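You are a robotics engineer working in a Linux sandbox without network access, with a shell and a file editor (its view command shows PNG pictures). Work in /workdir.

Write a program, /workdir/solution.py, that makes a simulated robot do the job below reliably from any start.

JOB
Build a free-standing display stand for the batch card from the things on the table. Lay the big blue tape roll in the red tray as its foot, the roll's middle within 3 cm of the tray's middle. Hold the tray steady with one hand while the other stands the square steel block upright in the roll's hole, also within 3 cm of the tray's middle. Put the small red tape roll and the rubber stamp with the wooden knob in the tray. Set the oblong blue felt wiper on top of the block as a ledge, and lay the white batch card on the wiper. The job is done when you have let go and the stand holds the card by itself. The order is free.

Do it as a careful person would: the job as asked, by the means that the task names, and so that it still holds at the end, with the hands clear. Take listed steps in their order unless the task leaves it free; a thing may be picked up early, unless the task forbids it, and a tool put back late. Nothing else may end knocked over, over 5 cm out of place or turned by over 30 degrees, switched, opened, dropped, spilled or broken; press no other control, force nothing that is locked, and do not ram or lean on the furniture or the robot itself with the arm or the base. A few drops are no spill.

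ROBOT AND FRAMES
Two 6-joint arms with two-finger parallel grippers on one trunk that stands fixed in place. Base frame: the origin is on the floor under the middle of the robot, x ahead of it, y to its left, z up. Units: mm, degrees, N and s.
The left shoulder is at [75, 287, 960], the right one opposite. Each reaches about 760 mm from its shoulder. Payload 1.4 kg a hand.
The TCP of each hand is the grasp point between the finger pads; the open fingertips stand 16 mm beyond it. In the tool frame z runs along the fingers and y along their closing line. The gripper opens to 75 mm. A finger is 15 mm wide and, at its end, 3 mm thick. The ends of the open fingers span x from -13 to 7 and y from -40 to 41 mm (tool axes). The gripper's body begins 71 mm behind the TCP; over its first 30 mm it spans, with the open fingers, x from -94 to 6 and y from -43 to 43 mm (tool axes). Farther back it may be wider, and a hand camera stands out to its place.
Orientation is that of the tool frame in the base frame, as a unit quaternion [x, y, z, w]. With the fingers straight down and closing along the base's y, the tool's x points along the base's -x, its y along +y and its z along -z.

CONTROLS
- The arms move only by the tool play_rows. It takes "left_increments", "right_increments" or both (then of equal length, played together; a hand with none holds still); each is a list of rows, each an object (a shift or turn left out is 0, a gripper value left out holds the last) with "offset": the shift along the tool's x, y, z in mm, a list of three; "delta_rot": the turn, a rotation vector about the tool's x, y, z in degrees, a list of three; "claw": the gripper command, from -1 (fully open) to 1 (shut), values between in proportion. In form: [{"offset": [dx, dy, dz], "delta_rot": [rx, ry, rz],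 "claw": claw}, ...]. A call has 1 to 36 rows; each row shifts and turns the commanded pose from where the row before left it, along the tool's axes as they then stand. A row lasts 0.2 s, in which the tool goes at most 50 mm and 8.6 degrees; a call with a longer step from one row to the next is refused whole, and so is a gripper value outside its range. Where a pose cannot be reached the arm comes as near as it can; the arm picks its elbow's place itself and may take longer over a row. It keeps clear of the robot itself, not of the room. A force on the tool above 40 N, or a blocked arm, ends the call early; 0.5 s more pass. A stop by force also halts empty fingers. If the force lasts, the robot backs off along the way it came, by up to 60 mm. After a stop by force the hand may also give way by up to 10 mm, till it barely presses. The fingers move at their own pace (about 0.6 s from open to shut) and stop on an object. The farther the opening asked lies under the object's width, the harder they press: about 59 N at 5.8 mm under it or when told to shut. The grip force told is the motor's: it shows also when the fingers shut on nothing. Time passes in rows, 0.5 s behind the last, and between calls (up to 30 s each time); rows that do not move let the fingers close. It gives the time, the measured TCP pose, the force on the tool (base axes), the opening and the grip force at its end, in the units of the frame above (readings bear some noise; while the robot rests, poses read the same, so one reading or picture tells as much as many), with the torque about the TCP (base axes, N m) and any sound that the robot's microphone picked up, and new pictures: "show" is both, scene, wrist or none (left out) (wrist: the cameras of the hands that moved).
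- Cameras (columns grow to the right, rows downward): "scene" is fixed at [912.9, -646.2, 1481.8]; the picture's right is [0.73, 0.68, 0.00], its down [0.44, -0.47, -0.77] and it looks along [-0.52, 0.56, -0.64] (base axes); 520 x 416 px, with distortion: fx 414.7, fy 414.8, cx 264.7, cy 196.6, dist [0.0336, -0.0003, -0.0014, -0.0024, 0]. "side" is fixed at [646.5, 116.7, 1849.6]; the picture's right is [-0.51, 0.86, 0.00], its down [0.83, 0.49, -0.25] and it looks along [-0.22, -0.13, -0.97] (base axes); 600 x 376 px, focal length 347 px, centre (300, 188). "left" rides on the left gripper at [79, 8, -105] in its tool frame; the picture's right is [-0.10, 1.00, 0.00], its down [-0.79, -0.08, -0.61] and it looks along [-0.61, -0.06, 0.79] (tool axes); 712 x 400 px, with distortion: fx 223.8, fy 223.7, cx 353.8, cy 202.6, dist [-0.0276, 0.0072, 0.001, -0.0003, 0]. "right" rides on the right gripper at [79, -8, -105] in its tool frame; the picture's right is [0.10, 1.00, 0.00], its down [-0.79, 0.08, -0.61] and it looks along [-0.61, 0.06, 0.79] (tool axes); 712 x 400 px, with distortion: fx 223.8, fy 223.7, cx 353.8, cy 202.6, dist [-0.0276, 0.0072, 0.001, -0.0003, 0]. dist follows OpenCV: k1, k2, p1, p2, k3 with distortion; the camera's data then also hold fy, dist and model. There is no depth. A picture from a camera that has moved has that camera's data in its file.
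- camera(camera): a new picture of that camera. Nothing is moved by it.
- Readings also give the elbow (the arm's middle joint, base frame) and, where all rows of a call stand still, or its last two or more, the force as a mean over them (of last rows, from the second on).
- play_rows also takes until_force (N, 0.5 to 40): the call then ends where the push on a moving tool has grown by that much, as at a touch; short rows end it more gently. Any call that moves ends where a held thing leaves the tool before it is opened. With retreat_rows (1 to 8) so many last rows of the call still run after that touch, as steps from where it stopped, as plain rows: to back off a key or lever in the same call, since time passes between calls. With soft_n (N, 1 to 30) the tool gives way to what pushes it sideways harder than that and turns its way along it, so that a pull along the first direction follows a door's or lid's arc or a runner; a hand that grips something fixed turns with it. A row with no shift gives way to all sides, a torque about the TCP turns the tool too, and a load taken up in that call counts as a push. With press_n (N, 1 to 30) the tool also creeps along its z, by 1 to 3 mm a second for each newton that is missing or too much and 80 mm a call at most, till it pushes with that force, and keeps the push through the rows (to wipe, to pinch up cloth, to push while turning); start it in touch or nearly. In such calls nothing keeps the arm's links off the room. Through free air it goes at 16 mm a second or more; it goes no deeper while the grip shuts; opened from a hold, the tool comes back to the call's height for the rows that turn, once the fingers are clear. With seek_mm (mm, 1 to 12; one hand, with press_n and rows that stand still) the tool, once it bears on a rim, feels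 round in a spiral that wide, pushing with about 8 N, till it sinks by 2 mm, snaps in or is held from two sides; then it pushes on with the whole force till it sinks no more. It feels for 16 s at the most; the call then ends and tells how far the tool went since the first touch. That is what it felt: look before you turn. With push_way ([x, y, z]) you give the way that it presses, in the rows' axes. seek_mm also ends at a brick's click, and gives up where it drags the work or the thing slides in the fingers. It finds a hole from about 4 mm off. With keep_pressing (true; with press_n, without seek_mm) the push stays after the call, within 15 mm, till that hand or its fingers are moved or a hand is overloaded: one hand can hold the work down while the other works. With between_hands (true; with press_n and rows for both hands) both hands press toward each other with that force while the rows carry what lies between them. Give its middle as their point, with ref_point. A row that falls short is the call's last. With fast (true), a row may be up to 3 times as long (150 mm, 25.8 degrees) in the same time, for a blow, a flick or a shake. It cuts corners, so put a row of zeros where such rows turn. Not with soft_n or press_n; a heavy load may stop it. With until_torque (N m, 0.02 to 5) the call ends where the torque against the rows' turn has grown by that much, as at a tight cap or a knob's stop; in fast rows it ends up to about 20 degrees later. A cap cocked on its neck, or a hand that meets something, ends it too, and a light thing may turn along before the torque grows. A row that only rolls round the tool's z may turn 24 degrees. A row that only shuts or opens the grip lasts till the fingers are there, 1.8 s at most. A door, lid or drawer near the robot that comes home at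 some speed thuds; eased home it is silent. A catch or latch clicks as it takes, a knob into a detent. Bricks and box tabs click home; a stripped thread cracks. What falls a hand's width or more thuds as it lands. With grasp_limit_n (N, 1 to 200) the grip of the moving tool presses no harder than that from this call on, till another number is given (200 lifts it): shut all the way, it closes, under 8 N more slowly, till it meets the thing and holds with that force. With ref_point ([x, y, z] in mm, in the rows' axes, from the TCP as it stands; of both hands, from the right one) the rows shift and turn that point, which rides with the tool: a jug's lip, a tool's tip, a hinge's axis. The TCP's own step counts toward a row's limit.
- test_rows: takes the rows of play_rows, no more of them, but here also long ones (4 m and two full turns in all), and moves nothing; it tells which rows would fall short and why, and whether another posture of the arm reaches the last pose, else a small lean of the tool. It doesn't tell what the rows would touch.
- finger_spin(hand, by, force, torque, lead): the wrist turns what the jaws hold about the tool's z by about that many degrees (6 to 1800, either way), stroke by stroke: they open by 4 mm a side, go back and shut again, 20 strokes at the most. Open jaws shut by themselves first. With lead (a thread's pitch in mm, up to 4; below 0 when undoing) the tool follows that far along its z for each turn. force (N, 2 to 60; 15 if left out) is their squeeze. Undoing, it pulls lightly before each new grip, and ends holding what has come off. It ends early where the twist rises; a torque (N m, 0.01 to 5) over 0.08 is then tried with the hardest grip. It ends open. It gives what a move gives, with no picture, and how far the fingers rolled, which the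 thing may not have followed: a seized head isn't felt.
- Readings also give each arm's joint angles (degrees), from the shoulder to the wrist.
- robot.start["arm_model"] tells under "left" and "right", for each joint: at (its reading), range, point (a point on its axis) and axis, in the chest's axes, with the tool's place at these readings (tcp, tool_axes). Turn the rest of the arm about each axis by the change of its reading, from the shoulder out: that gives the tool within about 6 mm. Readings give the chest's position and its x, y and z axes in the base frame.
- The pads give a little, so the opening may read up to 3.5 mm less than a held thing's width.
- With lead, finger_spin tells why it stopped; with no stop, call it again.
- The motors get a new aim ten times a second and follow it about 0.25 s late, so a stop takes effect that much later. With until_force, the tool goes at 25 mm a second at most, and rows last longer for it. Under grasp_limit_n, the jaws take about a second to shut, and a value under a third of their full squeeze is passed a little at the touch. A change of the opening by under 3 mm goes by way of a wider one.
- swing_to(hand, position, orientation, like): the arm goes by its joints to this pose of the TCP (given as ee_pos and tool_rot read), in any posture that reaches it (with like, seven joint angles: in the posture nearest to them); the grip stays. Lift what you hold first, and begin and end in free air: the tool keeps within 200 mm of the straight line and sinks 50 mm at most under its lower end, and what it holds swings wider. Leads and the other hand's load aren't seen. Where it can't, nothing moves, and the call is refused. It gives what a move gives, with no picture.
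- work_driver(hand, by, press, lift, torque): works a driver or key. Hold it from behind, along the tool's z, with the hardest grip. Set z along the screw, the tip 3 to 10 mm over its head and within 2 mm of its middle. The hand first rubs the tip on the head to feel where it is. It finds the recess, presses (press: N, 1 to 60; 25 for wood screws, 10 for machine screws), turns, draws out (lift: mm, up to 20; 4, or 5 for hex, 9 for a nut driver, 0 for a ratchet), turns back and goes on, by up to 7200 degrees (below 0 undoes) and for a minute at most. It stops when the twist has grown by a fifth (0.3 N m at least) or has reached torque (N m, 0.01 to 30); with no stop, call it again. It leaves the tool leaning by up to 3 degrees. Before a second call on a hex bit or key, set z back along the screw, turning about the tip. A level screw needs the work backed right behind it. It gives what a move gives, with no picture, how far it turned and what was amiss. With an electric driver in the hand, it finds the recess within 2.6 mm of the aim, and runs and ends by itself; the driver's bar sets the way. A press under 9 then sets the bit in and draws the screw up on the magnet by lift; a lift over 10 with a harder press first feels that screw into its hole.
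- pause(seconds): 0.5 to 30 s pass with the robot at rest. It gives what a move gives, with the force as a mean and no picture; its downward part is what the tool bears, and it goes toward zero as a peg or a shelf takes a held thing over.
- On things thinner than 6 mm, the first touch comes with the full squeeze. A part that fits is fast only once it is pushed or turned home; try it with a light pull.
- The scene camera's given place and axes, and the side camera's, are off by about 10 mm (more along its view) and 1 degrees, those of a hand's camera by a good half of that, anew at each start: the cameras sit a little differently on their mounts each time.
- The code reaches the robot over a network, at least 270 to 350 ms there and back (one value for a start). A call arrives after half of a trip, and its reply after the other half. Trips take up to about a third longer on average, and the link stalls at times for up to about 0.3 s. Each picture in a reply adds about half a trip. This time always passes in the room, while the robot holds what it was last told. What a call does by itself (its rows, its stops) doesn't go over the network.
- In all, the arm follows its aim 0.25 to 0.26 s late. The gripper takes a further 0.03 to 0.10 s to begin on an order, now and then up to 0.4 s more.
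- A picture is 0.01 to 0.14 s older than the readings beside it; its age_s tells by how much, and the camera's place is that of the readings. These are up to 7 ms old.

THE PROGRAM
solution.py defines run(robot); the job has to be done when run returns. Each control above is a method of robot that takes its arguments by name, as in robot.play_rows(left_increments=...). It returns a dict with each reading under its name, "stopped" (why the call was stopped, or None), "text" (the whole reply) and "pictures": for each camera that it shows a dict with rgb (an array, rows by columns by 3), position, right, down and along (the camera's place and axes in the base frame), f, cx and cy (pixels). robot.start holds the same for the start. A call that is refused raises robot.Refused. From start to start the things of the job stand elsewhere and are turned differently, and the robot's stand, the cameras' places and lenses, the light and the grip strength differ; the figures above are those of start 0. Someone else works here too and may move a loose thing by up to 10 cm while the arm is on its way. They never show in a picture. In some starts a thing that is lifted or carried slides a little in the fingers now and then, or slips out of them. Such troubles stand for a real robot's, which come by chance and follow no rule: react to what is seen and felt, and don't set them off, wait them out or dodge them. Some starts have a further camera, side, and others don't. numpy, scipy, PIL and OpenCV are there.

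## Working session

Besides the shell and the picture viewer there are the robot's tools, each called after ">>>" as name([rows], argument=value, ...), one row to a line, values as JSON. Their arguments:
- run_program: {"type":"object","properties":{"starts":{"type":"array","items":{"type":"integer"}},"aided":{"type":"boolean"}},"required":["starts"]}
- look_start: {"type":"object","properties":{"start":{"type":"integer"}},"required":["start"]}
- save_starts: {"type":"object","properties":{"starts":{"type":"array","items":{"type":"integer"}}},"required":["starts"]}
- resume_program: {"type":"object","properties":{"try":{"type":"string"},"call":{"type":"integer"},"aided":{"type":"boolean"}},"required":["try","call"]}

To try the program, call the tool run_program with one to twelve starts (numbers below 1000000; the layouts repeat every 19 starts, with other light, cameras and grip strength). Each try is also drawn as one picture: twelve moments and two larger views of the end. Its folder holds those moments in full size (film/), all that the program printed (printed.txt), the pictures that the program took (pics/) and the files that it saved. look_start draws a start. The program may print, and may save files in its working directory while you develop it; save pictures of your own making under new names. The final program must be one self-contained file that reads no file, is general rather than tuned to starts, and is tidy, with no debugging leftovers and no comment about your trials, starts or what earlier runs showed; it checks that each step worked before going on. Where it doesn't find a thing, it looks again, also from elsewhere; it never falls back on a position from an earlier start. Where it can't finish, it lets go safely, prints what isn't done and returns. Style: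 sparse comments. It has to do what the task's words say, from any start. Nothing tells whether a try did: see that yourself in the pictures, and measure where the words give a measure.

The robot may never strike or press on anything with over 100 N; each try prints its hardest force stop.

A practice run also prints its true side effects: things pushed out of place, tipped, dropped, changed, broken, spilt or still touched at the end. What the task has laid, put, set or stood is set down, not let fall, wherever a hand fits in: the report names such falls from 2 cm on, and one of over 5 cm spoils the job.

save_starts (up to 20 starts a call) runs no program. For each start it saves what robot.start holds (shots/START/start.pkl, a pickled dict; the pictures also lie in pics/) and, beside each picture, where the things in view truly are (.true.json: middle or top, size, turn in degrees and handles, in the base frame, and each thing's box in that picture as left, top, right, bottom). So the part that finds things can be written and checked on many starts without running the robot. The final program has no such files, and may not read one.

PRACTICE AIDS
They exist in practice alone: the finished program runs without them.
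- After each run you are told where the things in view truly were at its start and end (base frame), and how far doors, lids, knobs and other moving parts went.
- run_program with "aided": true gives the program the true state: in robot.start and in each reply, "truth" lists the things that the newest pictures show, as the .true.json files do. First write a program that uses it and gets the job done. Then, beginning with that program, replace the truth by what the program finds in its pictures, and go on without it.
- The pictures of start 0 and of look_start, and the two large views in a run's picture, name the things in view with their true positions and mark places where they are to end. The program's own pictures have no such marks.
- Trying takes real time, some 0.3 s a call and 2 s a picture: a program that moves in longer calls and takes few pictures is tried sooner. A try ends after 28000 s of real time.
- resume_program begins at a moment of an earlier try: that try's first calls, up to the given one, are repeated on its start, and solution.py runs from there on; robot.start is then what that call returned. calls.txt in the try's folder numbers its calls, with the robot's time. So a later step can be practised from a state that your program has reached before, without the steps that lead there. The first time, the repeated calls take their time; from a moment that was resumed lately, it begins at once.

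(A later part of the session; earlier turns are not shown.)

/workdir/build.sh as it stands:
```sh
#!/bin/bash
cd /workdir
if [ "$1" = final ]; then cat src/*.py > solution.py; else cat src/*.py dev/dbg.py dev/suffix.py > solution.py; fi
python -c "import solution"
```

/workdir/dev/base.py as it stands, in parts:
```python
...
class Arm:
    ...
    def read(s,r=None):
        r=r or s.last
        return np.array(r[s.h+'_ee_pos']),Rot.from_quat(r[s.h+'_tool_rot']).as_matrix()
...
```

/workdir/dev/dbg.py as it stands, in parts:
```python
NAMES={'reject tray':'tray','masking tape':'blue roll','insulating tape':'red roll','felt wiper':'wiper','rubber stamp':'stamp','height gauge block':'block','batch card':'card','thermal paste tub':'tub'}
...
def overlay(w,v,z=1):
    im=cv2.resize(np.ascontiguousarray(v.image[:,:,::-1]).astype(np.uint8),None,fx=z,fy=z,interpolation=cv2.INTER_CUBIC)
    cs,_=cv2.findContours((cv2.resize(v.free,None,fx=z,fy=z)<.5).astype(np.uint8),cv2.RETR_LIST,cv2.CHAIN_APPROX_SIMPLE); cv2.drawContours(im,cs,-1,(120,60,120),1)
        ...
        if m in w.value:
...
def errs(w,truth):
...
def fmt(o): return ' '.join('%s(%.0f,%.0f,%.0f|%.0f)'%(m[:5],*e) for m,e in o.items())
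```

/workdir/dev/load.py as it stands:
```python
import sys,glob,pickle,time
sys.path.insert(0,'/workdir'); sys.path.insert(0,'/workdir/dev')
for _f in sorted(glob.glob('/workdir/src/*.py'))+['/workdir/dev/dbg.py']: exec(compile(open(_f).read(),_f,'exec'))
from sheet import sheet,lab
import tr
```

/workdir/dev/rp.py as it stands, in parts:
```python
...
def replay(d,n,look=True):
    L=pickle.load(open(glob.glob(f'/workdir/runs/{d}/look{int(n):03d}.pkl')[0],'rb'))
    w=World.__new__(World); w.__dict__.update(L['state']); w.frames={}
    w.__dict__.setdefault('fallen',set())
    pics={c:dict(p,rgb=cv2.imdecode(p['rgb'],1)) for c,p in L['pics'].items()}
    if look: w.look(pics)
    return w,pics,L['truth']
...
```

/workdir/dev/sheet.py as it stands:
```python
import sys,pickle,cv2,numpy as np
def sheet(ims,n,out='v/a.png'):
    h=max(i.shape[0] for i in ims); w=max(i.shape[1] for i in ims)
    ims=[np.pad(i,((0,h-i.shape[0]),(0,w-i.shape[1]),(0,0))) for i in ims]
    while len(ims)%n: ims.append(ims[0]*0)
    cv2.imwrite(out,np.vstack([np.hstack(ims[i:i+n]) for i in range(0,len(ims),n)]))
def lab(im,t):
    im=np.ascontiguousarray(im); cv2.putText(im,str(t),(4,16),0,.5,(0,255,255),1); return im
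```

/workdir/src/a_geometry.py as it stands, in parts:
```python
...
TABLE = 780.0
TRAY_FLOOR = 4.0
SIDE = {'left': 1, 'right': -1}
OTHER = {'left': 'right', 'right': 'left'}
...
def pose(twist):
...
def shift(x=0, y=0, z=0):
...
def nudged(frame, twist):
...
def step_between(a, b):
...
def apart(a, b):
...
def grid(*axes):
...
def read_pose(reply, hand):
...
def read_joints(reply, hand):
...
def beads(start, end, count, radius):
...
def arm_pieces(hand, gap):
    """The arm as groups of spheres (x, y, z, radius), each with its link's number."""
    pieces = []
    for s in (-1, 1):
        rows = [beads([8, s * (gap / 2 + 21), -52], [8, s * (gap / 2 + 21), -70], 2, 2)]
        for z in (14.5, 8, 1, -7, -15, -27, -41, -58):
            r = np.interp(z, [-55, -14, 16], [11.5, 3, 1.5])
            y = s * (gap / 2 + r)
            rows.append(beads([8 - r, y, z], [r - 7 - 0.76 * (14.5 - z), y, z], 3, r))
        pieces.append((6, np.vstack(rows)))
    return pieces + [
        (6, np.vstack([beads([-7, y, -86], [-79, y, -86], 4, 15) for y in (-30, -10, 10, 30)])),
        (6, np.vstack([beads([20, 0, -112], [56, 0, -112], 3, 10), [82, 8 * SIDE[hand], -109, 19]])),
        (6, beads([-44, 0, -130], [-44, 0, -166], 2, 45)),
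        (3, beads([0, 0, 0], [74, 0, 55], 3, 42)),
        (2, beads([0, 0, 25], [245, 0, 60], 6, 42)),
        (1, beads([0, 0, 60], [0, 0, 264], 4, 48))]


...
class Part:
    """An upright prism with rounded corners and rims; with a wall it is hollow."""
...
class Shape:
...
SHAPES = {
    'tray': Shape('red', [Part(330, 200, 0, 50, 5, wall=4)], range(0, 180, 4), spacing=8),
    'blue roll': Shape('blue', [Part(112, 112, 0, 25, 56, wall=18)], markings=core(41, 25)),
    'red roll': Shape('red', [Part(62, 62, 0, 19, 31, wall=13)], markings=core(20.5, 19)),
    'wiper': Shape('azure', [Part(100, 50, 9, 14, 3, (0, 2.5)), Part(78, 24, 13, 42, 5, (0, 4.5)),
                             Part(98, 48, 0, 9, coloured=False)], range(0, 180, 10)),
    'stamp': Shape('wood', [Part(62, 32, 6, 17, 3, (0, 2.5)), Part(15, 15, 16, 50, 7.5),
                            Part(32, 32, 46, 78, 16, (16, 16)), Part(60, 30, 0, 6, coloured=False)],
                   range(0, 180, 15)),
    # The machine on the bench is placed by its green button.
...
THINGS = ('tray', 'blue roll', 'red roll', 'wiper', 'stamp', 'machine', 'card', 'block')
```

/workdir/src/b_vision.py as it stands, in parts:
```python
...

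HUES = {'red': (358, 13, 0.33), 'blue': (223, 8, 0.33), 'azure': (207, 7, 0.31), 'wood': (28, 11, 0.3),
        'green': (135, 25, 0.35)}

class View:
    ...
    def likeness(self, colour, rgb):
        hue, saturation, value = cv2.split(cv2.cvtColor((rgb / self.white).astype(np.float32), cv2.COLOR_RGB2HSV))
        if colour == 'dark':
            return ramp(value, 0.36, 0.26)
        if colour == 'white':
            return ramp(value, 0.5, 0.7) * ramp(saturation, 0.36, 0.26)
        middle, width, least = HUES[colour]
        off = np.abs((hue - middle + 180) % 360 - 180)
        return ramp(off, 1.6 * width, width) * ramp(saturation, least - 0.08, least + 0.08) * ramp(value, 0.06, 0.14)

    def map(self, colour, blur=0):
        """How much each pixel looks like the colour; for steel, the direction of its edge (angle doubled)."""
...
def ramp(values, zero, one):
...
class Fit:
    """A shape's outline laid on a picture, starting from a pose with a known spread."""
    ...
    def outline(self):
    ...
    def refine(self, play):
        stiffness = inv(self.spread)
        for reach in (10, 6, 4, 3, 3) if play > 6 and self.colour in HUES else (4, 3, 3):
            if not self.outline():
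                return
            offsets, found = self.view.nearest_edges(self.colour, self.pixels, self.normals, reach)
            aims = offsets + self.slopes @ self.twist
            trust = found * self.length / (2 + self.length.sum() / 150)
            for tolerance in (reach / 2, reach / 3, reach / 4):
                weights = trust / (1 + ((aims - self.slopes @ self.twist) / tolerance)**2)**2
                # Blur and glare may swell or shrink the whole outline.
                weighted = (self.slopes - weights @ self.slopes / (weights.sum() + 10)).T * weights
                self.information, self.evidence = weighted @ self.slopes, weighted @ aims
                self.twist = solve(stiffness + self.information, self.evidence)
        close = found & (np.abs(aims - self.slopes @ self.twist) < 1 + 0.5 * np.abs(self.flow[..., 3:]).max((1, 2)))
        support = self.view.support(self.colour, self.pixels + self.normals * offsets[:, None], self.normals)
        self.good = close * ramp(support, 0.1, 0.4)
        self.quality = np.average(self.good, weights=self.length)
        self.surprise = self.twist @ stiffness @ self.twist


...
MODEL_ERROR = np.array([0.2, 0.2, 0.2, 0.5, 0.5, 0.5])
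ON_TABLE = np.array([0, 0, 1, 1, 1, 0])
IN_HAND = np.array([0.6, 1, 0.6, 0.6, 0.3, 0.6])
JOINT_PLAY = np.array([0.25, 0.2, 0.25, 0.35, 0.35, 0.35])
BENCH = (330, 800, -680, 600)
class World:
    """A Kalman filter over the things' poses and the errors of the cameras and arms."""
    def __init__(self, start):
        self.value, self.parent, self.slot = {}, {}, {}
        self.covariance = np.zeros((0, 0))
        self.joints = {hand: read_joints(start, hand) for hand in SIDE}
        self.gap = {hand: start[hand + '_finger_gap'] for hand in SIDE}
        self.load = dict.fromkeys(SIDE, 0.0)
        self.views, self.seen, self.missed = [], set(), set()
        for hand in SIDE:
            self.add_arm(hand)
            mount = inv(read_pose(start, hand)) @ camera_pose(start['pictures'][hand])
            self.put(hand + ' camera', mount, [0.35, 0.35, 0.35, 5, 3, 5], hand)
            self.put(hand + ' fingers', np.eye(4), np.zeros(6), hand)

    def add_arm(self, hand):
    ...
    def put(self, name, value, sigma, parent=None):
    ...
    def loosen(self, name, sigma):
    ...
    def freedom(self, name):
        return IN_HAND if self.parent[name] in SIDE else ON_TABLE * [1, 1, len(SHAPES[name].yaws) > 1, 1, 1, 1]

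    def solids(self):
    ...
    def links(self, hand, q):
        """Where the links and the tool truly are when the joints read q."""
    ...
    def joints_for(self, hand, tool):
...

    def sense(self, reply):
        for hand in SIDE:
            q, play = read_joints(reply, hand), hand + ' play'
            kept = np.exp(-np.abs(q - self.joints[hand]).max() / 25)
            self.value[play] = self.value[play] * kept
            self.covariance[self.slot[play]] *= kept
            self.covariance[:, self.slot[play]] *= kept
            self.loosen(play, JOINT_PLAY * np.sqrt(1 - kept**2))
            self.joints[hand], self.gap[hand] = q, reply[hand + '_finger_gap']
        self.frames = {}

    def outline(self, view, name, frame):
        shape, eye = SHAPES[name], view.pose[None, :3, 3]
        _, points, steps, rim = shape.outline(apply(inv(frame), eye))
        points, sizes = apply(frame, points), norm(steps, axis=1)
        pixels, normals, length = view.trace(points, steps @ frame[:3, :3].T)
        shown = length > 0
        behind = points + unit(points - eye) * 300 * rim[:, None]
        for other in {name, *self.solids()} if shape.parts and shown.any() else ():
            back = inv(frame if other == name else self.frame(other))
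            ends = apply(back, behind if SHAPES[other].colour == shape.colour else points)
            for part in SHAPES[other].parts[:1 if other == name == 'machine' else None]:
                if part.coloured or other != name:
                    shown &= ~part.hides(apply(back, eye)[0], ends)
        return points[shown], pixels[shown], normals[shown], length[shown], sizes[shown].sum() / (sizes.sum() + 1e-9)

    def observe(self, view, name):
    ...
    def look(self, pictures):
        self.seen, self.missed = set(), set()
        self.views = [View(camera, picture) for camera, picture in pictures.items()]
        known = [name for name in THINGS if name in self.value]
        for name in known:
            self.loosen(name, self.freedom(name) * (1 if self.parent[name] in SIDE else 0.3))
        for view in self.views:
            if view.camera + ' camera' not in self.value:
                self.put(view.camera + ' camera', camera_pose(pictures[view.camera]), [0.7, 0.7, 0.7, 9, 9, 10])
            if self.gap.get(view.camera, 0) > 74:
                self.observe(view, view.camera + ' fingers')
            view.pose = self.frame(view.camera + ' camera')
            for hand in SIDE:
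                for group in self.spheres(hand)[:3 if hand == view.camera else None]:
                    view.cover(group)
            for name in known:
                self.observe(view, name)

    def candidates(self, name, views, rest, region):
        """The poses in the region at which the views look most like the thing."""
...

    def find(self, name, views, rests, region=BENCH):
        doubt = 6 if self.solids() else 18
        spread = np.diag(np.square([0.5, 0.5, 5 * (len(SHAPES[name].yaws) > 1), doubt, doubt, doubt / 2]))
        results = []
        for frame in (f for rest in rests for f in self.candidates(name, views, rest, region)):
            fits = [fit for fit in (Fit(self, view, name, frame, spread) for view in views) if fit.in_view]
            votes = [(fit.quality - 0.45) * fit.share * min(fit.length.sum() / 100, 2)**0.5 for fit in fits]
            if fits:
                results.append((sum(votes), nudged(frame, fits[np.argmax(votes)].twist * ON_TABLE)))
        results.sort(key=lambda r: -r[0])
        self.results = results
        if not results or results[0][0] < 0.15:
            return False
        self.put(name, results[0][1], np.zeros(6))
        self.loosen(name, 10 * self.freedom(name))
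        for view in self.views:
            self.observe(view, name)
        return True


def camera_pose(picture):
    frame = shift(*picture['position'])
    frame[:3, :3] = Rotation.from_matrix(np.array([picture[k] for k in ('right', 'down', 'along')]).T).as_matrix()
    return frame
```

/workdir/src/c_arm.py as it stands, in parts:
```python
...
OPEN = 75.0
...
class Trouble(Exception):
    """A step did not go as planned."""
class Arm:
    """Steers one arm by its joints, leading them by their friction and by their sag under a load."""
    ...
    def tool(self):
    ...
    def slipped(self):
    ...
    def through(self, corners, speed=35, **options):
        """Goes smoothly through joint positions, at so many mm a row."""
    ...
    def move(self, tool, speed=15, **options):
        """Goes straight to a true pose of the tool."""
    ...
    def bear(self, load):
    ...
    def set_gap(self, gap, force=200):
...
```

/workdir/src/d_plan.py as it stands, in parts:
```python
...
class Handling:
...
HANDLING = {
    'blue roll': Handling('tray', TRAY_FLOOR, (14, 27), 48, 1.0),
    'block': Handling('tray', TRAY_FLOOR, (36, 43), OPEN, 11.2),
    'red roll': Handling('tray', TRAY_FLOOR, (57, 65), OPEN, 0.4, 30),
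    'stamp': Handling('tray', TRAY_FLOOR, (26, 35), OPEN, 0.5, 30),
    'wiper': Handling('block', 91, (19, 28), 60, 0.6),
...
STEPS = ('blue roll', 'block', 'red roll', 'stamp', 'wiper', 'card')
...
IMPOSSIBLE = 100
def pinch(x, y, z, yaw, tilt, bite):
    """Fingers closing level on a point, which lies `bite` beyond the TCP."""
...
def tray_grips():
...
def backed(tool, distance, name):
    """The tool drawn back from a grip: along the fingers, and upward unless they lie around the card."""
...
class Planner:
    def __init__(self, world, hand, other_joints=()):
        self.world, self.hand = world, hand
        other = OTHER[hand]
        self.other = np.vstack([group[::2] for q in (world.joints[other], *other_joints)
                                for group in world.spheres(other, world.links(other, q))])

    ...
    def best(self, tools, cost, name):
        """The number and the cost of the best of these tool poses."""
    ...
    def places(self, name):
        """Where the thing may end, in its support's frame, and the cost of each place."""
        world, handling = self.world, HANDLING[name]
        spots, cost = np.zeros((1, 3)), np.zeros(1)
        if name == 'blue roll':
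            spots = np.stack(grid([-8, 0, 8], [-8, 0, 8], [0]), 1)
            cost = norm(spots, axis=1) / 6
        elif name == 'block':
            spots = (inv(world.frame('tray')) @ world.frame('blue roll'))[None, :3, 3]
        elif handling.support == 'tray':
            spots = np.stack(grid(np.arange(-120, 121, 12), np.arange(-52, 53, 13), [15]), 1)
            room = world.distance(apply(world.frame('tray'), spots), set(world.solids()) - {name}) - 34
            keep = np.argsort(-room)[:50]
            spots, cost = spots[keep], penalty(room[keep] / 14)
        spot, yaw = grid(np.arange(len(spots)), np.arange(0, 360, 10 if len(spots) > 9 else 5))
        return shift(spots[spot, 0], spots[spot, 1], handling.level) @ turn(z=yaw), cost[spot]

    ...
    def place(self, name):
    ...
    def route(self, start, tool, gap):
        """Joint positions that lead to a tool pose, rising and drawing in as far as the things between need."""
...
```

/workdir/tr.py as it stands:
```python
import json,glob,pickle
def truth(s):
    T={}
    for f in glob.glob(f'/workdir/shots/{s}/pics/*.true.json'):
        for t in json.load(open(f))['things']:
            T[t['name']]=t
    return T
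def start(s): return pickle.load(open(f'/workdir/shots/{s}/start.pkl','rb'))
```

```bash
cd /workdir && python - <<'E'
import re
def sub(f,a,b,n=1):
    s=open(f).read(); assert s.count(a)>=1,(f,a); open(f,'w').write(s.replace(a,b) if n==0 else s.replace(a,b,n))
V='src/b_vision.py'; G='src/a_geometry.py'; P='src/d_plan.py'
sub(V,"""HUES = {'red': (358, 13, 0.33), 'blue': (223, 8, 0.33), 'azure': (207, 7, 0.31), 'wood': (28, 11, 0.3),
        'green': (135, 25, 0.35)}""","""HUES = {'red': (-23, -15, 8, 18), 'blue': (190, 200, 290, 335), 'wood': (0, 14, 39, 46), 'green': (95, 110, 160, 175)}""")
sub(V,"""        middle, width, least = HUES[colour]
        off = np.abs((hue - middle + 180) % 360 - 180)
        return ramp(off, 1.6 * width, width) * ramp(saturation, least - 0.08, least + 0.08) * ramp(value, 0.06, 0.14)
""","""        a, b, c, d = HUES[colour]
        hue = (hue - a) % 360 + a
        return ramp(hue, a, b) * ramp(hue, d, c) * ramp(saturation, 0.24, 0.4) * ramp(value, 0.04, 0.11)
""")
sub(G,"Shape('azure'","Shape('blue'")
sub(G,"(2, beads([0, 0, 25], [245, 0, 60], 6, 42))","(2, beads([-15, 0, 40], [245, 0, 60], 6, 42))")
sub(G,"Part(15, 15, 16, 50, 7.5),\n                            Part(32","Part(15, 15, 16, 50, 7.5),\n                            Part(21, 21, 37, 55, 10.5, (10, 0)), Part(32")
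sub(G,"(16, 16)), Part(60, 30, 0, 6, coloured=False)],\n                   range(0, 180, 15))","(16, 16)),\n                            Part(60, 30, 0, 6, coloured=False)], range(0, 180, 15))")
sub(V,"""        self.views, self.seen, self.missed = [], set(), set()
        for hand in SIDE:
            self.add_arm(hand)
            mount = inv(read_pose(start, hand)) @ camera_pose(start['pictures'][hand])
            self.put(hand + ' camera', mount, [0.35, 0.35, 0.35, 5, 3, 5], hand)
""","""        self.mount = {hand: inv(read_pose(start, hand)) @ camera_pose(start['pictures'][hand]) for hand in SIDE}
        self.views, self.seen, self.missed, self.fallen = [], set(), set(), set()
        for hand in SIDE:
            self.add_arm(hand)
            self.put(hand + ' camera', self.mount[hand], [0.35, 0.35, 0.35, 5, 3, 5], hand)
""")
s=open(V).read(); a=s.index("    def sense(self"); b=s.index("    def outline(self, view, name, frame)")
s=s[:a]+'''    def sense(self, reply):
        for hand in SIDE:
            self.gap[hand] = reply[hand + '_finger_gap']
            self.track(hand, read_pose(reply, hand))

    def track(self, hand, tool):
        q, play = joints_for(hand, tool), hand + ' play'
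        kept = np.exp(-np.abs(q - self.joints[hand]).max() / 25)
        self.value[play] = self.value[play] * kept
        self.covariance[self.slot[play]] *= kept
        self.covariance[:, self.slot[play]] *= kept
        self.loosen(play, JOINT_PLAY * np.sqrt(1 - kept**2))
        self.joints[hand], self.frames = q, {}

'''+s[b:]
s=s.replace("""        known = [name for name in THINGS if name in self.value]
""","""        for hand in SIDE.keys() & pictures.keys():
            self.track(hand, camera_pose(pictures[hand]) @ inv(self.mount[hand]))
        known = [name for name in THINGS if name in self.value]
""")
a=s.index("    def find(self"); b=s.index("def camera_pose")
s=s[:a]+'''    def judge(self, name, views, frame, doubt):
        """How strongly the views speak for the thing being about there, and its best pose."""
        spread = np.diag(np.square(doubt * np.maximum(self.freedom(name), [0, 0, 0, 0, 0, 0.5]) + 0.3))
        fits = [fit for fit in (Fit(self, view, name, frame, spread) for view in views) if fit.in_view]
        votes = [(fit.quality - 0.45) * fit.share * min(fit.length.sum() / 100, 2)**0.5 for fit in fits]
        twist = fits[np.argmax(votes)].twist * (self.freedom(name) > 0) if fits else np.zeros(6)
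        return sum(votes), nudged(frame, twist)

    def find(self, name, views, rests, region=BENCH):
        """Searches the views for the thing, unless they show it where it is known to be."""
        least = 0.15
        if name in self.value:
            vote = self.judge(name, views, self.frame(name), 2)[0]
            if vote > 0.3:
                return
            least = max(vote, 0) + 0.3
        vote, frame = max((self.judge(name, views, frame, 6 if self.solids() else 18) for rest in rests
                           for frame in self.candidates(name, views, rest, region)), key=lambda result: result[0])
        if vote > least:
            self.put(name, frame, np.zeros(6))
            self.loosen(name, 10 * self.freedom(name))
            for view in self.views:
                self.observe(view, name)


'''+s[b:]
s=s.replace("""        return IN_HAND if self.parent[name] in SIDE else ON_TABLE * [1, 1, len(SHAPES[name].yaws) > 1, 1, 1, 1]
""","""        if self.parent.get(name):
            return IN_HAND
        return (FALLEN if name in self.fallen else ON_TABLE) * [1, 1, len(SHAPES[name].yaws) > 1, 1, 1, 1]

    def forget(self, name):
        del self.value[name], self.parent[name]
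        self.frames = {}
""").replace("ON_TABLE = np.array([0, 0, 1, 1, 1, 0])\n","ON_TABLE = np.array([0, 0, 0.8, 1, 1, 0])\nFALLEN = np.array([0.8, 0.8, 0.8, 1, 1, 0.6])\n")
s=s.replace("""        self.good = close * ramp(support, 0.1, 0.4)
        self.quality = np.average(self.good, weights=self.length)""","""        self.good = close * ramp(support, 0.1, 0.4)
        self.quality = np.average(self.good, weights=self.length)""")
open(V,'w').write(s)

sub(P,"'block': Handling('tray', TRAY_FLOOR, (36, 43), OPEN, 11.2)","'block': Handling('blue roll', 0, (36, 43), OPEN, 11.2)")
sub(P,"(14, 27), 48, 1.0)","(12, 24), 48, 1.3)")
sub(P,"""        elif name == 'block':
            spots = (inv(world.frame('tray')) @ world.frame('blue roll'))[None, :3, 3]
""","")
sub(P,"""    def __init__(self, world, hand, other_joints=()):
        self.world, self.hand = world, hand
        other = OTHER[hand]
        self.other = np.vstack([group[::2] for q in (world.joints[other], *other_joints)
""","""    def __init__(self, world, hand, other_joints=()):
        self.world, self.hand = world, hand
        other = OTHER[hand]
        self.other = np.vstack([group[::2] for q in list(other_joints) or [world.joints[other]]
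""")
E
cat > src/e_job.py <<'E'


# The job.

PARK = (260, 400, 1010, 0, 10)
SURVEY = ((400, 170, 1000, -15, 10), (460, 330, 985, 0, 12), (400, 470, 990, 5, 10))
MOST_TROUBLES = 10


def station(hand, x, y, z, yaw, tilt):
    return pinch(x, y * SIDE[hand], z, yaw * SIDE[hand], tilt, 0)


class Job:
    def __init__(self, robot):
        self.robot = robot
        self.world = World(robot.start)
        self.arms = {hand: Arm(robot, self.world, hand) for hand in SIDE}
        self.fixed = [camera for camera in robot.start['pictures'] if camera not in SIDE]
        self.origin, self.surveys = {}, 0

    def look(self, *cameras):
        self.world.look({camera: self.robot.camera(camera=camera)['pictures'][camera] for camera in cameras})
        return self.world.views

    def sees(self, name):
        return any(seen == name for seen, _ in self.world.seen)

    def confirm(self, name, *cameras):
        self.look(*cameras)
        if name and not self.sees(name):
            self.look(*(camera for camera in (*self.fixed, *SIDE) if camera not in cameras))
            if not self.sees(name):
                raise Trouble(f'the {name} is not seen where it was')

    def travel(self, hand, tool, gap=None):
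        arm = self.arms[hand]
        arm.through(Planner(self.world, hand).route(arm.aim, tool, gap), 22 if arm.held else 40, gap=gap)

    def park(self, hand):
        if apart(self.world.frame(hand), station(hand, *PARK))[0] > 60:
            self.travel(hand, station(hand, *PARK))

    def rests(self, name):
        return [shift(z=TABLE + 30 * (name == 'card' and name not in self.world.fallen))]

    def survey(self):
        """Looks over the bench, from other places each time, and finds what is not where it was."""
        world, views = self.world, []
        sidestep = 45 * np.array([np.sin(-2 * self.surveys), np.sin(-self.surveys), 0, 0, 0])
        self.surveys += 1
        for hand in SIDE:
            for spot in SURVEY:
                self.travel(hand, station(hand, *spot + sidestep), OPEN)
                views += self.look(hand)
            self.park(hand)
        views += self.look(*self.fixed)
        covered = {HANDLING[name].support for name in ('wiper', 'card') if self.in_place(name) and self.sees(name)}
        for name in THINGS:
            if name not in covered:
                world.find(name, views, self.rests(name))
        if 'tub' not in world.value and 'card' in world.value:
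            world.put('tub', world.frame('card') @ shift(z=-30), np.zeros(6))

    def close_in(self, hand, name, target, tolerance, watchers=()):
        """Moves and looks until the tool is at target(), which goes with the named thing."""
        for _ in range(5):
            aimed = target()
            self.arms[hand].move(aimed)
            self.confirm(name, hand, *watchers)
            distance, angle = apart(self.world.frame(hand), target())
            if distance < tolerance and angle < tolerance:
                return
            if apart(aimed, target())[0] > 15:
                raise Trouble(f'the {name} has moved')
        if distance > 2 * tolerance:
            raise Trouble(f'the {hand} hand does not get to its place')

    def grasp(self, hand, name, grip):
        world, arm, handling = self.world, self.arms[hand], HANDLING[name]
        planned = world.frame(name) @ grip
        self.travel(hand, backed(planned, 70, name), handling.opening)
        self.confirm(name, *self.fixed, hand)
        distance, angle = apart(planned, world.frame(name) @ grip)
        if distance > 20 or angle > 10:
            raise Trouble(f'the {name} has moved')
        try:
            for distance, tolerance in ((32, 4), (0, 2.5)):
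                self.close_in(hand, name, lambda: backed(world.frame(name) @ grip, distance, name), tolerance)
            arm.set_gap(0, handling.force)
            if not handling.width[0] < world.gap[hand] < handling.width[1]:
                raise Trouble(f'the fingers missed the {name}')
        except Trouble:
            self.let_go(hand, name)
            raise
        arm.held = name

    def let_go(self, hand, name):
        arm = self.arms[hand]
        arm.set_gap(HANDLING[name].opening)
        arm.move(backed(arm.tool(), 65, name), 12)

    def pick(self, hand, name, before, after):
        world, arm = self.world, self.arms[hand]
        self.grasp(hand, name, before)
        self.origin[name] = world.frame(name)
        world.put(name, inv(after), 3 * IN_HAND, hand)
        arm.bear(HANDLING[name].weight)
        arm.move(shift(z=35) @ arm.tool(), 10)
        self.look(hand)

    def set_down(self, hand, name, support, place):
        world, arm = self.world, self.arms[hand]
        watchers = [OTHER[hand]] if name == 'card' else []

        def above(height):
            return shift(z=height) @ world.frame(support) @ place @ inv(world.value[name])

        self.travel(hand, above(45))
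        self.confirm(support, *self.fixed, hand, *watchers)
        for height, tolerance in ((33, 3), (7, 2)):
            self.close_in(hand, support, lambda: above(height), tolerance, watchers)
        arm.move(above(-1), 5, touching=True)
        arm.bear(0.0)
        world.put(name, world.frame(support) @ place, np.zeros(6))
        world.fallen.discard(name)
        world.loosen(name, 3 * world.freedom(name))
        self.let_go(hand, name)
        self.confirm(name, *self.fixed, hand, *watchers)

    def hold_tray(self, hand, busy):
        tools, cost = tray_grips()
        choice, least = Planner(self.world, hand, busy).best(self.world.frame('tray') @ tools, cost, 'tray')
        if least >= IMPOSSIBLE:
            raise Trouble('there is no way to hold the tray')
        self.grasp(hand, 'tray', tools[choice])
        self.world.loosen('tray', 2 * ON_TABLE)

    def watch(self, hand, name, busy):
        yaw, tilt, distance = grid(np.arange(-90, 91, 10), [45, 55, 65], [120, 150])
        tools = pinch(*self.world.frame(name)[:3, 3] + [0, 0, 40], yaw, tilt, distance) @ shift(-26)
        choice, _ = Planner(self.world, hand, busy).best(tools, np.abs(tilt - 55) / 10 + distance / 60, name)
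        self.travel(hand, tools[choice], OPEN)
        self.look(hand)

    def transfer(self, name):
        world = self.world
        parked = {hand: joints_for(hand, station(hand, *PARK)) for hand in SIDE}
        plans = {hand: Planner(world, hand, [parked[OTHER[hand]]]).transfer(name) for hand in SIDE}
        hand = min(SIDE, key=lambda hand: plans[hand][0])
        other = OTHER[hand]
        cost, before, after, end = plans[hand]
        if cost >= IMPOSSIBLE:
            raise Trouble(f'there is no way to take the {name}')
        busy = [parked[hand], *world.joints_for(hand, np.array([world.frame(name) @ before, end, shift(z=60) @ end]))]
        self.park(other)
        if name == 'block':
            self.park(hand)
            self.hold_tray(other, busy)
        if name == 'card':
            self.park(hand)
            self.watch(other, 'wiper', busy)
        self.pick(hand, name, before, after)
        self.set_down(hand, name, HANDLING[name].support, Planner(world, hand).place(name))
        if name == 'block':
            self.let_go(other, 'tray')

    def free_hands(self):
        world = self.world
        for hand, arm in sorted(self.arms.items(), key=lambda item: item[1].held == 'tray'):
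            name = arm.held
            if name == 'tray':
                self.let_go(hand, name)
            elif arm.slipped():
                arm.held, world.load[hand] = None, 0.0
                world.forget(name)
                world.fallen.add(name)
            elif name:
                arm.bear(HANDLING[name].weight)
                arm.move(shift(z=40) @ arm.tool(), 10)
                self.set_down(hand, name, None, self.origin[name])
        for hand in SIDE:
            self.park(hand)

    def in_place(self, name):
        world, handling = self.world, HANDLING[name]
        if name in world.fallen or not {name, handling.support, 'tray'} <= world.value.keys() or world.parent[name]:
            return False
        frame = inv(world.frame(handling.support)) @ world.frame(name)
        if frame[2, 2] < 0.99 or abs(frame[2, 3] - handling.level) > 8:
            return False
        if name in ('red roll', 'stamp'):
            return (np.abs(frame[:2, 3]) < SHAPES['tray'].parts[0].half[:2]).all()
        return norm(frame[:2, 3]) < 20

    def unfinished(self):
        return [name for name in STEPS if not self.in_place(name)]

    def build(self):
        self.survey()
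        missing = [name for name in THINGS if name not in self.world.value]
        if missing:
            raise Trouble('not found: ' + ', '.join(missing))
        for name in self.unfinished():
            self.transfer(name)
            if not self.in_place(name):
                raise Trouble(f'the {name} is not in its place')
        self.free_hands()
        self.confirm('card', *self.fixed)
        if self.unfinished():
            raise Trouble('the stand has been disturbed')

    def run(self):
        world = self.world
        world.look(self.robot.start['pictures'])
        for name in THINGS[:5]:
            world.find(name, [view for view in world.views if view.camera in self.fixed], self.rests(name))
        for attempt in range(MOST_TROUBLES):
            try:
                if attempt:
                    self.free_hands()
                self.build()
                print('The stand holds the card.')
                return
            except Trouble as trouble:
                print('Trouble:', trouble)
        self.free_hands()
        print('Not done:', ', '.join(self.unfinished()))


def run(robot):
    Job(robot).run()
E
cat > dev/suffix.py <<'E'


# ---- development logging
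import pickle, time, copy, traceback, builtins, os
_T={}; _REC=[]; _N=[0]
MOST_TROUBLES=4
def note(*a):
    with open('log.txt','a') as f: builtins.print(*a,file=f)
def print(*a): note('PRINT',*a); builtins.print(*a)
class _Rob:
    def __init__(s,r): s.r=r; s.start=r.start; s.Refused=r.Refused; s.n=0; s.tr(r.start)
    def tr(s,r):
        if r.get('truth'): _T.update({t['name']:t for t in r['truth'] if t['name'] in NAMES})
    def __getattr__(s,k):
        def f(**kw):
            s.n+=1
            if k!='camera': _T.clear()
            try: r=getattr(s.r,k)(**kw)
            except s.Refused as e: note('REFUSED',k,e); raise
            if k=='camera': s.tr(r)
            hs=[h for h in SIDE if h+'_increments' in kw or kw.get('hand')==h]
            odd=[l for l in r['text'].split('\n') if not l.startswith(('time','left_','right_','chest','left joints allow','right joints allow','stops so far','stopped in'))]
            for h in hs:
                a=_J.arms[h]; q=read_joints(r,h)
                note('#%d t%.1f %s %s'%(s.n,r['time'],h,len(kw[h+'_increments']) if k=='play_rows' else 'swing'),'pos',np.array(r[h+'_ee_pos']).round().astype(int),'q',q.round().astype(int),'lag',(a.aim-q).round(1),'mm',links(h,q)[6][:3,3]-links(h,a.aim)[6][:3,3],'F',np.array(r[h+'_force']).round().astype(int),'gap',r[h+'_finger_gap'])
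                _REC.append(dict(n=s.n,h=h,q=q,aim=a.aim.copy(),cmd=joints_for(h,a.command),head=a.heading.copy(),load=_J.world.load[h],held=a.held,bias=a.bias.copy(),k=k,t=r['time']))
            if (odd and k!='camera') or r.get('stopped'): note('  ODD #%d'%s.n,k,r.get('stopped'),odd)
            return r
        return f
_obs=World.observe; _look=World.look; _find=World.find; _judge=World.judge; _Q=[]; _V=[]
def _o(w,v,m):
    f=_obs(w,v,m)
    if f: _Q.append('%s:%s %.2f/%d/%d%s'%(v.camera[:2],m[:5],f.quality,f.length.sum(),f.surprise,'' if (m,v.camera) in w.seen else '!'))
    return f
def _l(w,pics):
    _Q.clear(); _N[0]+=1
    st={k:copy.deepcopy(v) for k,v in w.__dict__.items() if k not in('views',)}
    pickle.dump(dict(state=st,pics={c:dict(p,rgb=cv2.imencode('.png',p['rgb'])[1]) for c,p in pics.items()},truth=dict(_T)),open('look%03d.pkl'%_N[0],'wb'))
    _look(w,pics); note('  L%d'%_N[0],' '.join(_Q))
    if _T: note('     err',fmt(errs(w,_T.values())))
    for v in w.views: cv2.imwrite('L%03d_%s.jpg'%(_N[0],v.camera),overlay(w,v))
def _j(w,*a):
    r=_judge(w,*a); _V.append(r); return r
def _f(w,m,*a,**k):
    t=time.process_time(); _V.clear(); known=m in w.value; r=_find(w,m,*a,**k)
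    note('FIND',m,'was %.2f'%_V[0][0] if known else 'new',[(round(float(s),2),f[:3,3].round().astype(int).tolist(),round(np.degrees(np.arccos(min(f[2,2],1))))) for s,f in sorted(_V[known:],key=lambda r:-r[0])[:4]],'%.1fs'%(time.process_time()-t)); return r
World.observe=_o; World.look=_l; World.find=_f; World.judge=_j
def _wrap(cls,k,show=None):
    g=getattr(cls,k)
    def f(s,*a,**kw):
        t=time.process_time()
        if not show: note('>>',k,[x for x in a if isinstance(x,(str,int,float))])
        r=g(s,*a,**kw)
        if show: note('  ..',k,show(s,a,r),'%.1fs'%(time.process_time()-t))
        return r
    setattr(cls,k,f)
for _k in [k for k,v in vars(Job).items() if callable(v) and k not in('__init__','look','travel','sees','rests','close_in','in_place','holds','unfinished','confirm','park')]: _wrap(Job,_k)
_wrap(Job,'close_in',lambda s,a,r:np.r_[step_between(a[2](),s.world.frame(a[0]))])
_wrap(Planner,'best',lambda s,a,r:(s.hand,a[2],round(float(r[1]),1),'tilt %.0f'%np.degrees(np.arccos(-a[0][r[0]][2,2])),s.world.joints_for(s.hand,a[0][r[0]]).round().astype(int).tolist()))
def run(robot):
    global _J
    _J=Job(_Rob(robot))
    try: _J.run()
    except Exception: note(traceback.format_exc()); raise
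    finally:
        pickle.dump(_REC,open('rec.pkl','wb')); note('END cpu',time.process_time())
        for h in SIDE: note(h,'offsets',_J.world.value[h+' offsets'],'give',_J.world.value[h+' give'].round(2).tolist())
E
./build.sh && cat dev/t1.py && df -h /workdir | tail -1 && du -sh runs/007_start1 runs/007_start1/pics runs/007_start1/film
```

```text
exec(open('/workdir/dev/load.py').read())
ims=[]
for s in map(int,sys.argv[1:]):
    st=tr.start(s); T=tr.truth(s); t0=time.time()
    w=World(st); w.look(st['pictures']); out=''
    fixed=[v for v in w.views if v.camera not in SIDE]
    for m in THINGS:
        t1=time.time(); ok=w.find(m,fixed,[shift(z=TABLE+(30 if m=='card' else 0))])
        r=w.results; sec=[a for a,f in r if norm(f[:3,3]-r[0][1][:3,3])>30]
        out+=' %s %.2f/%.2f (%.1fs)'%(m[:5],r[0][0] if r else -9,sec[0] if sec else -9,time.time()-t1)
    print(s,out); print('    ',fmt(errs(w,T.values())),'machine' in w.value and w.frame('machine')[:2,3]-T['thermal paste tub']['centre'][:2]-[250,-675],[c for m,c in w.seen if 'fing' in m])
    ims+=[overlay(w,v) for v in w.views]
sheet(ims[:8],2)
/dev/vda        252G  2.2G   79G   3% /
89M	runs/007_start1
```

```bash
cd /workdir && cat > dev/t1.py <<'E'
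exec(open('/workdir/dev/load.py').read())
_j=World.judge; V=[]
def j(w,*a): r=_j(w,*a); V.append(r); return r
World.judge=j; R={}
for s in map(int,sys.argv[2:]):
    st=tr.start(s); T=tr.truth(s)
    w=World(st); w.look(st['pictures'])
    fixed=[v for v in w.views if v.camera in sys.argv[1]]
    for m in THINGS[:5]:
        V.clear(); w.find(m,fixed,[shift(z=TABLE)]); V.sort(key=lambda r:-r[0]); sec=[a for a,f in V if norm(f[:3,3]-V[0][1][:3,3])>30]
        R.setdefault(m,[]).append((V[0][0],sec[0] if sec else -1))
    e=errs(w,T.values())
    bad={m:x for m,x in e.items() if norm(x[:3])>30 or abs(x[3])>12}
    if bad or len(e)<5: print(s,[m for m in THINGS[:5] if m not in e],fmt(bad))
for m,r in R.items(): r=np.array(r); print(m,'best min %.2f med %.2f; second max %.2f; margin min %.2f'%(r[:,0].min(),np.median(r[:,0]),r[:,1].max(),(r[:,0]-r[:,1]).min()))
E
export OMP_NUM_THREADS=1 OPENBLAS_NUM_THREADS=1; (python dev/t1.py scene,side $(seq 0 37) > /tmp/a.txt &  python dev/t1.py scene $(seq 0 37) > /tmp/b.txt; wait); cat /tmp/a.txt /tmp/b.txt
sed -i "s/    w.__dict__.setdefault('fallen',set())/    w.__dict__.setdefault('fallen',set())\n    if 'mount' not in w.__dict__: w.mount=World(tr.start(1)).mount/" dev/rp.py
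python dev/rp.py 007_start1 48:r:blue,stamp 49:sc:blue,red 51:r:stamp 57:r:wiper 71:r:wiper 68:l:blue
```

```text
tray best min 0.96 med 1.31; second max 0.76; margin min 0.49
blue roll best min 0.81 med 1.39; second max -0.55; margin min 1.59
red roll best min 0.44 med 0.92; second max -0.03; margin min 0.55
wiper best min 0.33 med 0.64; second max 0.02; margin min 0.47
stamp best min 0.32 med 0.42; second max -0.09; margin min 0.46
4 ['stamp'] 
6 ['stamp'] 
13 ['wiper'] 
21 ['red roll'] 
26 ['stamp'] 
31 ['stamp'] 
36 ['tray', 'blue roll'] 
tray best min -0.11 med 0.64; second max 0.21; margin min 0.03
blue roll best min 0.11 med 0.68; second max -0.03; margin min 0.53
red roll best min -0.00 med 0.44; second max 0.04; margin min 0.04
wiper best min 0.00 med 0.33; second max 0.34; margin min 0.00
stamp best min 0.10 med 0.22; second max 0.02; margin min 0.14
```

View /workdir/v/a.png

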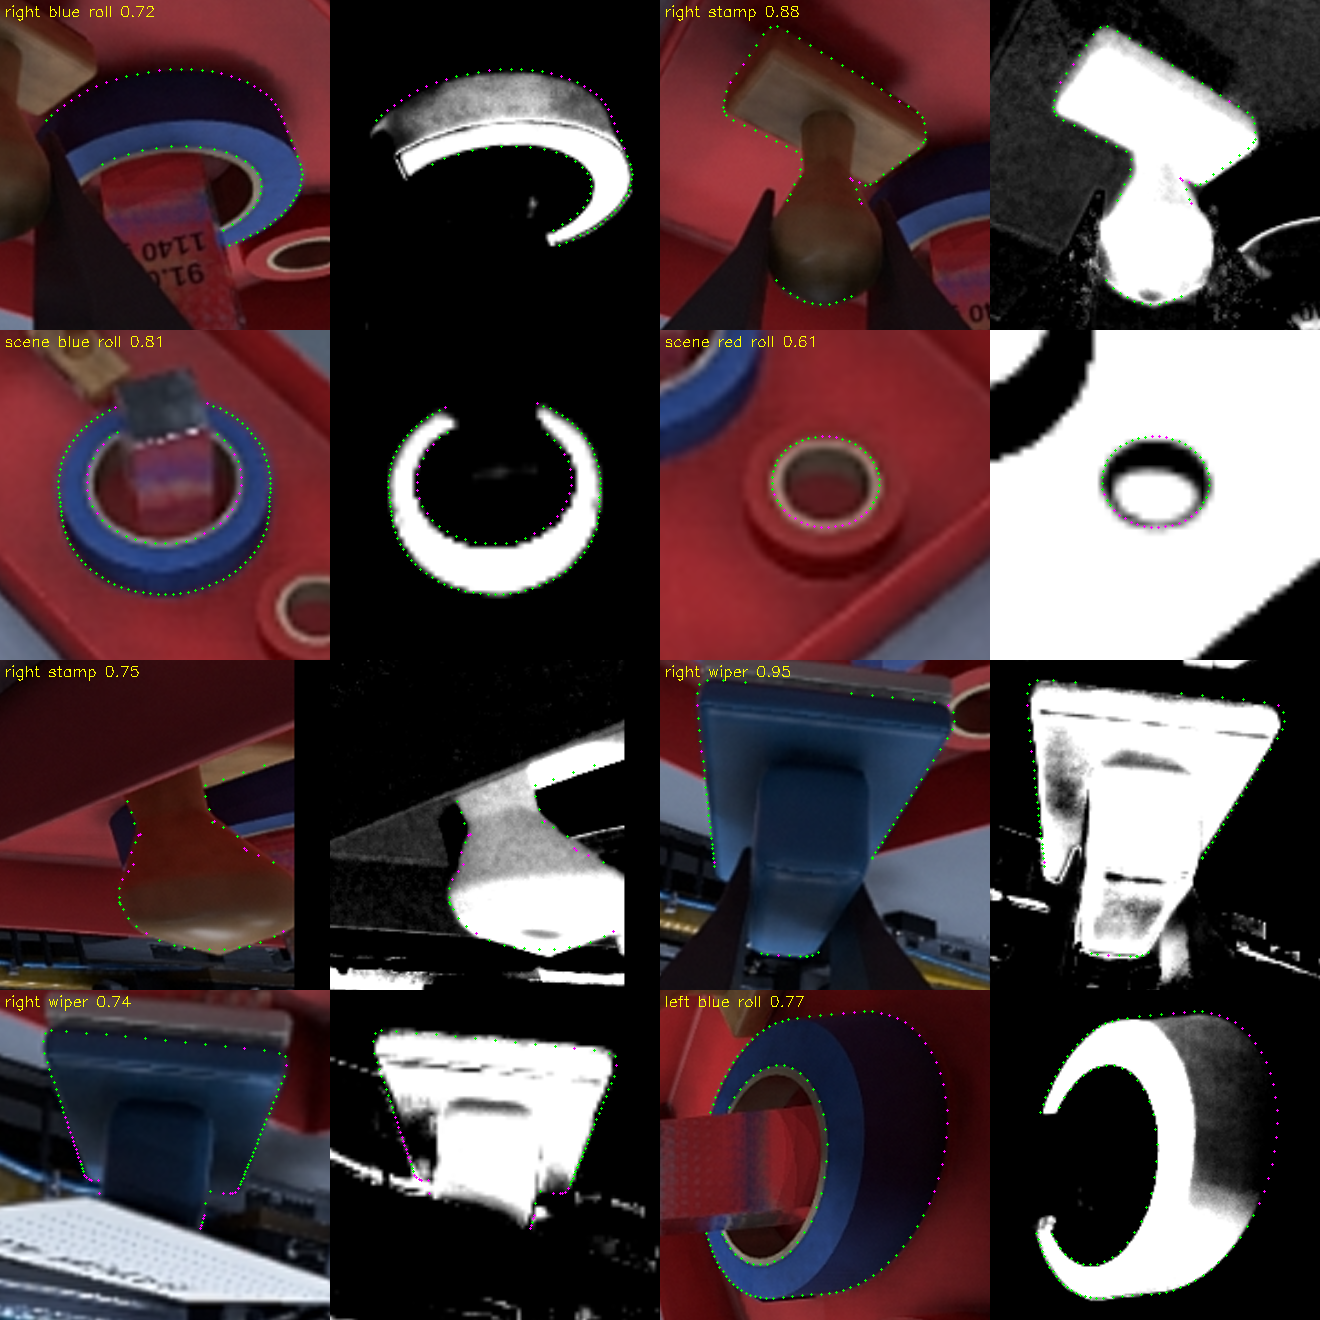

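```bash
cd /workdir && sed -i 's/ramp(value, 0.04, 0.11)/ramp(value, 0.03, 0.09)/' src/b_vision.py && ./build.sh
```

```text
(no output)
```

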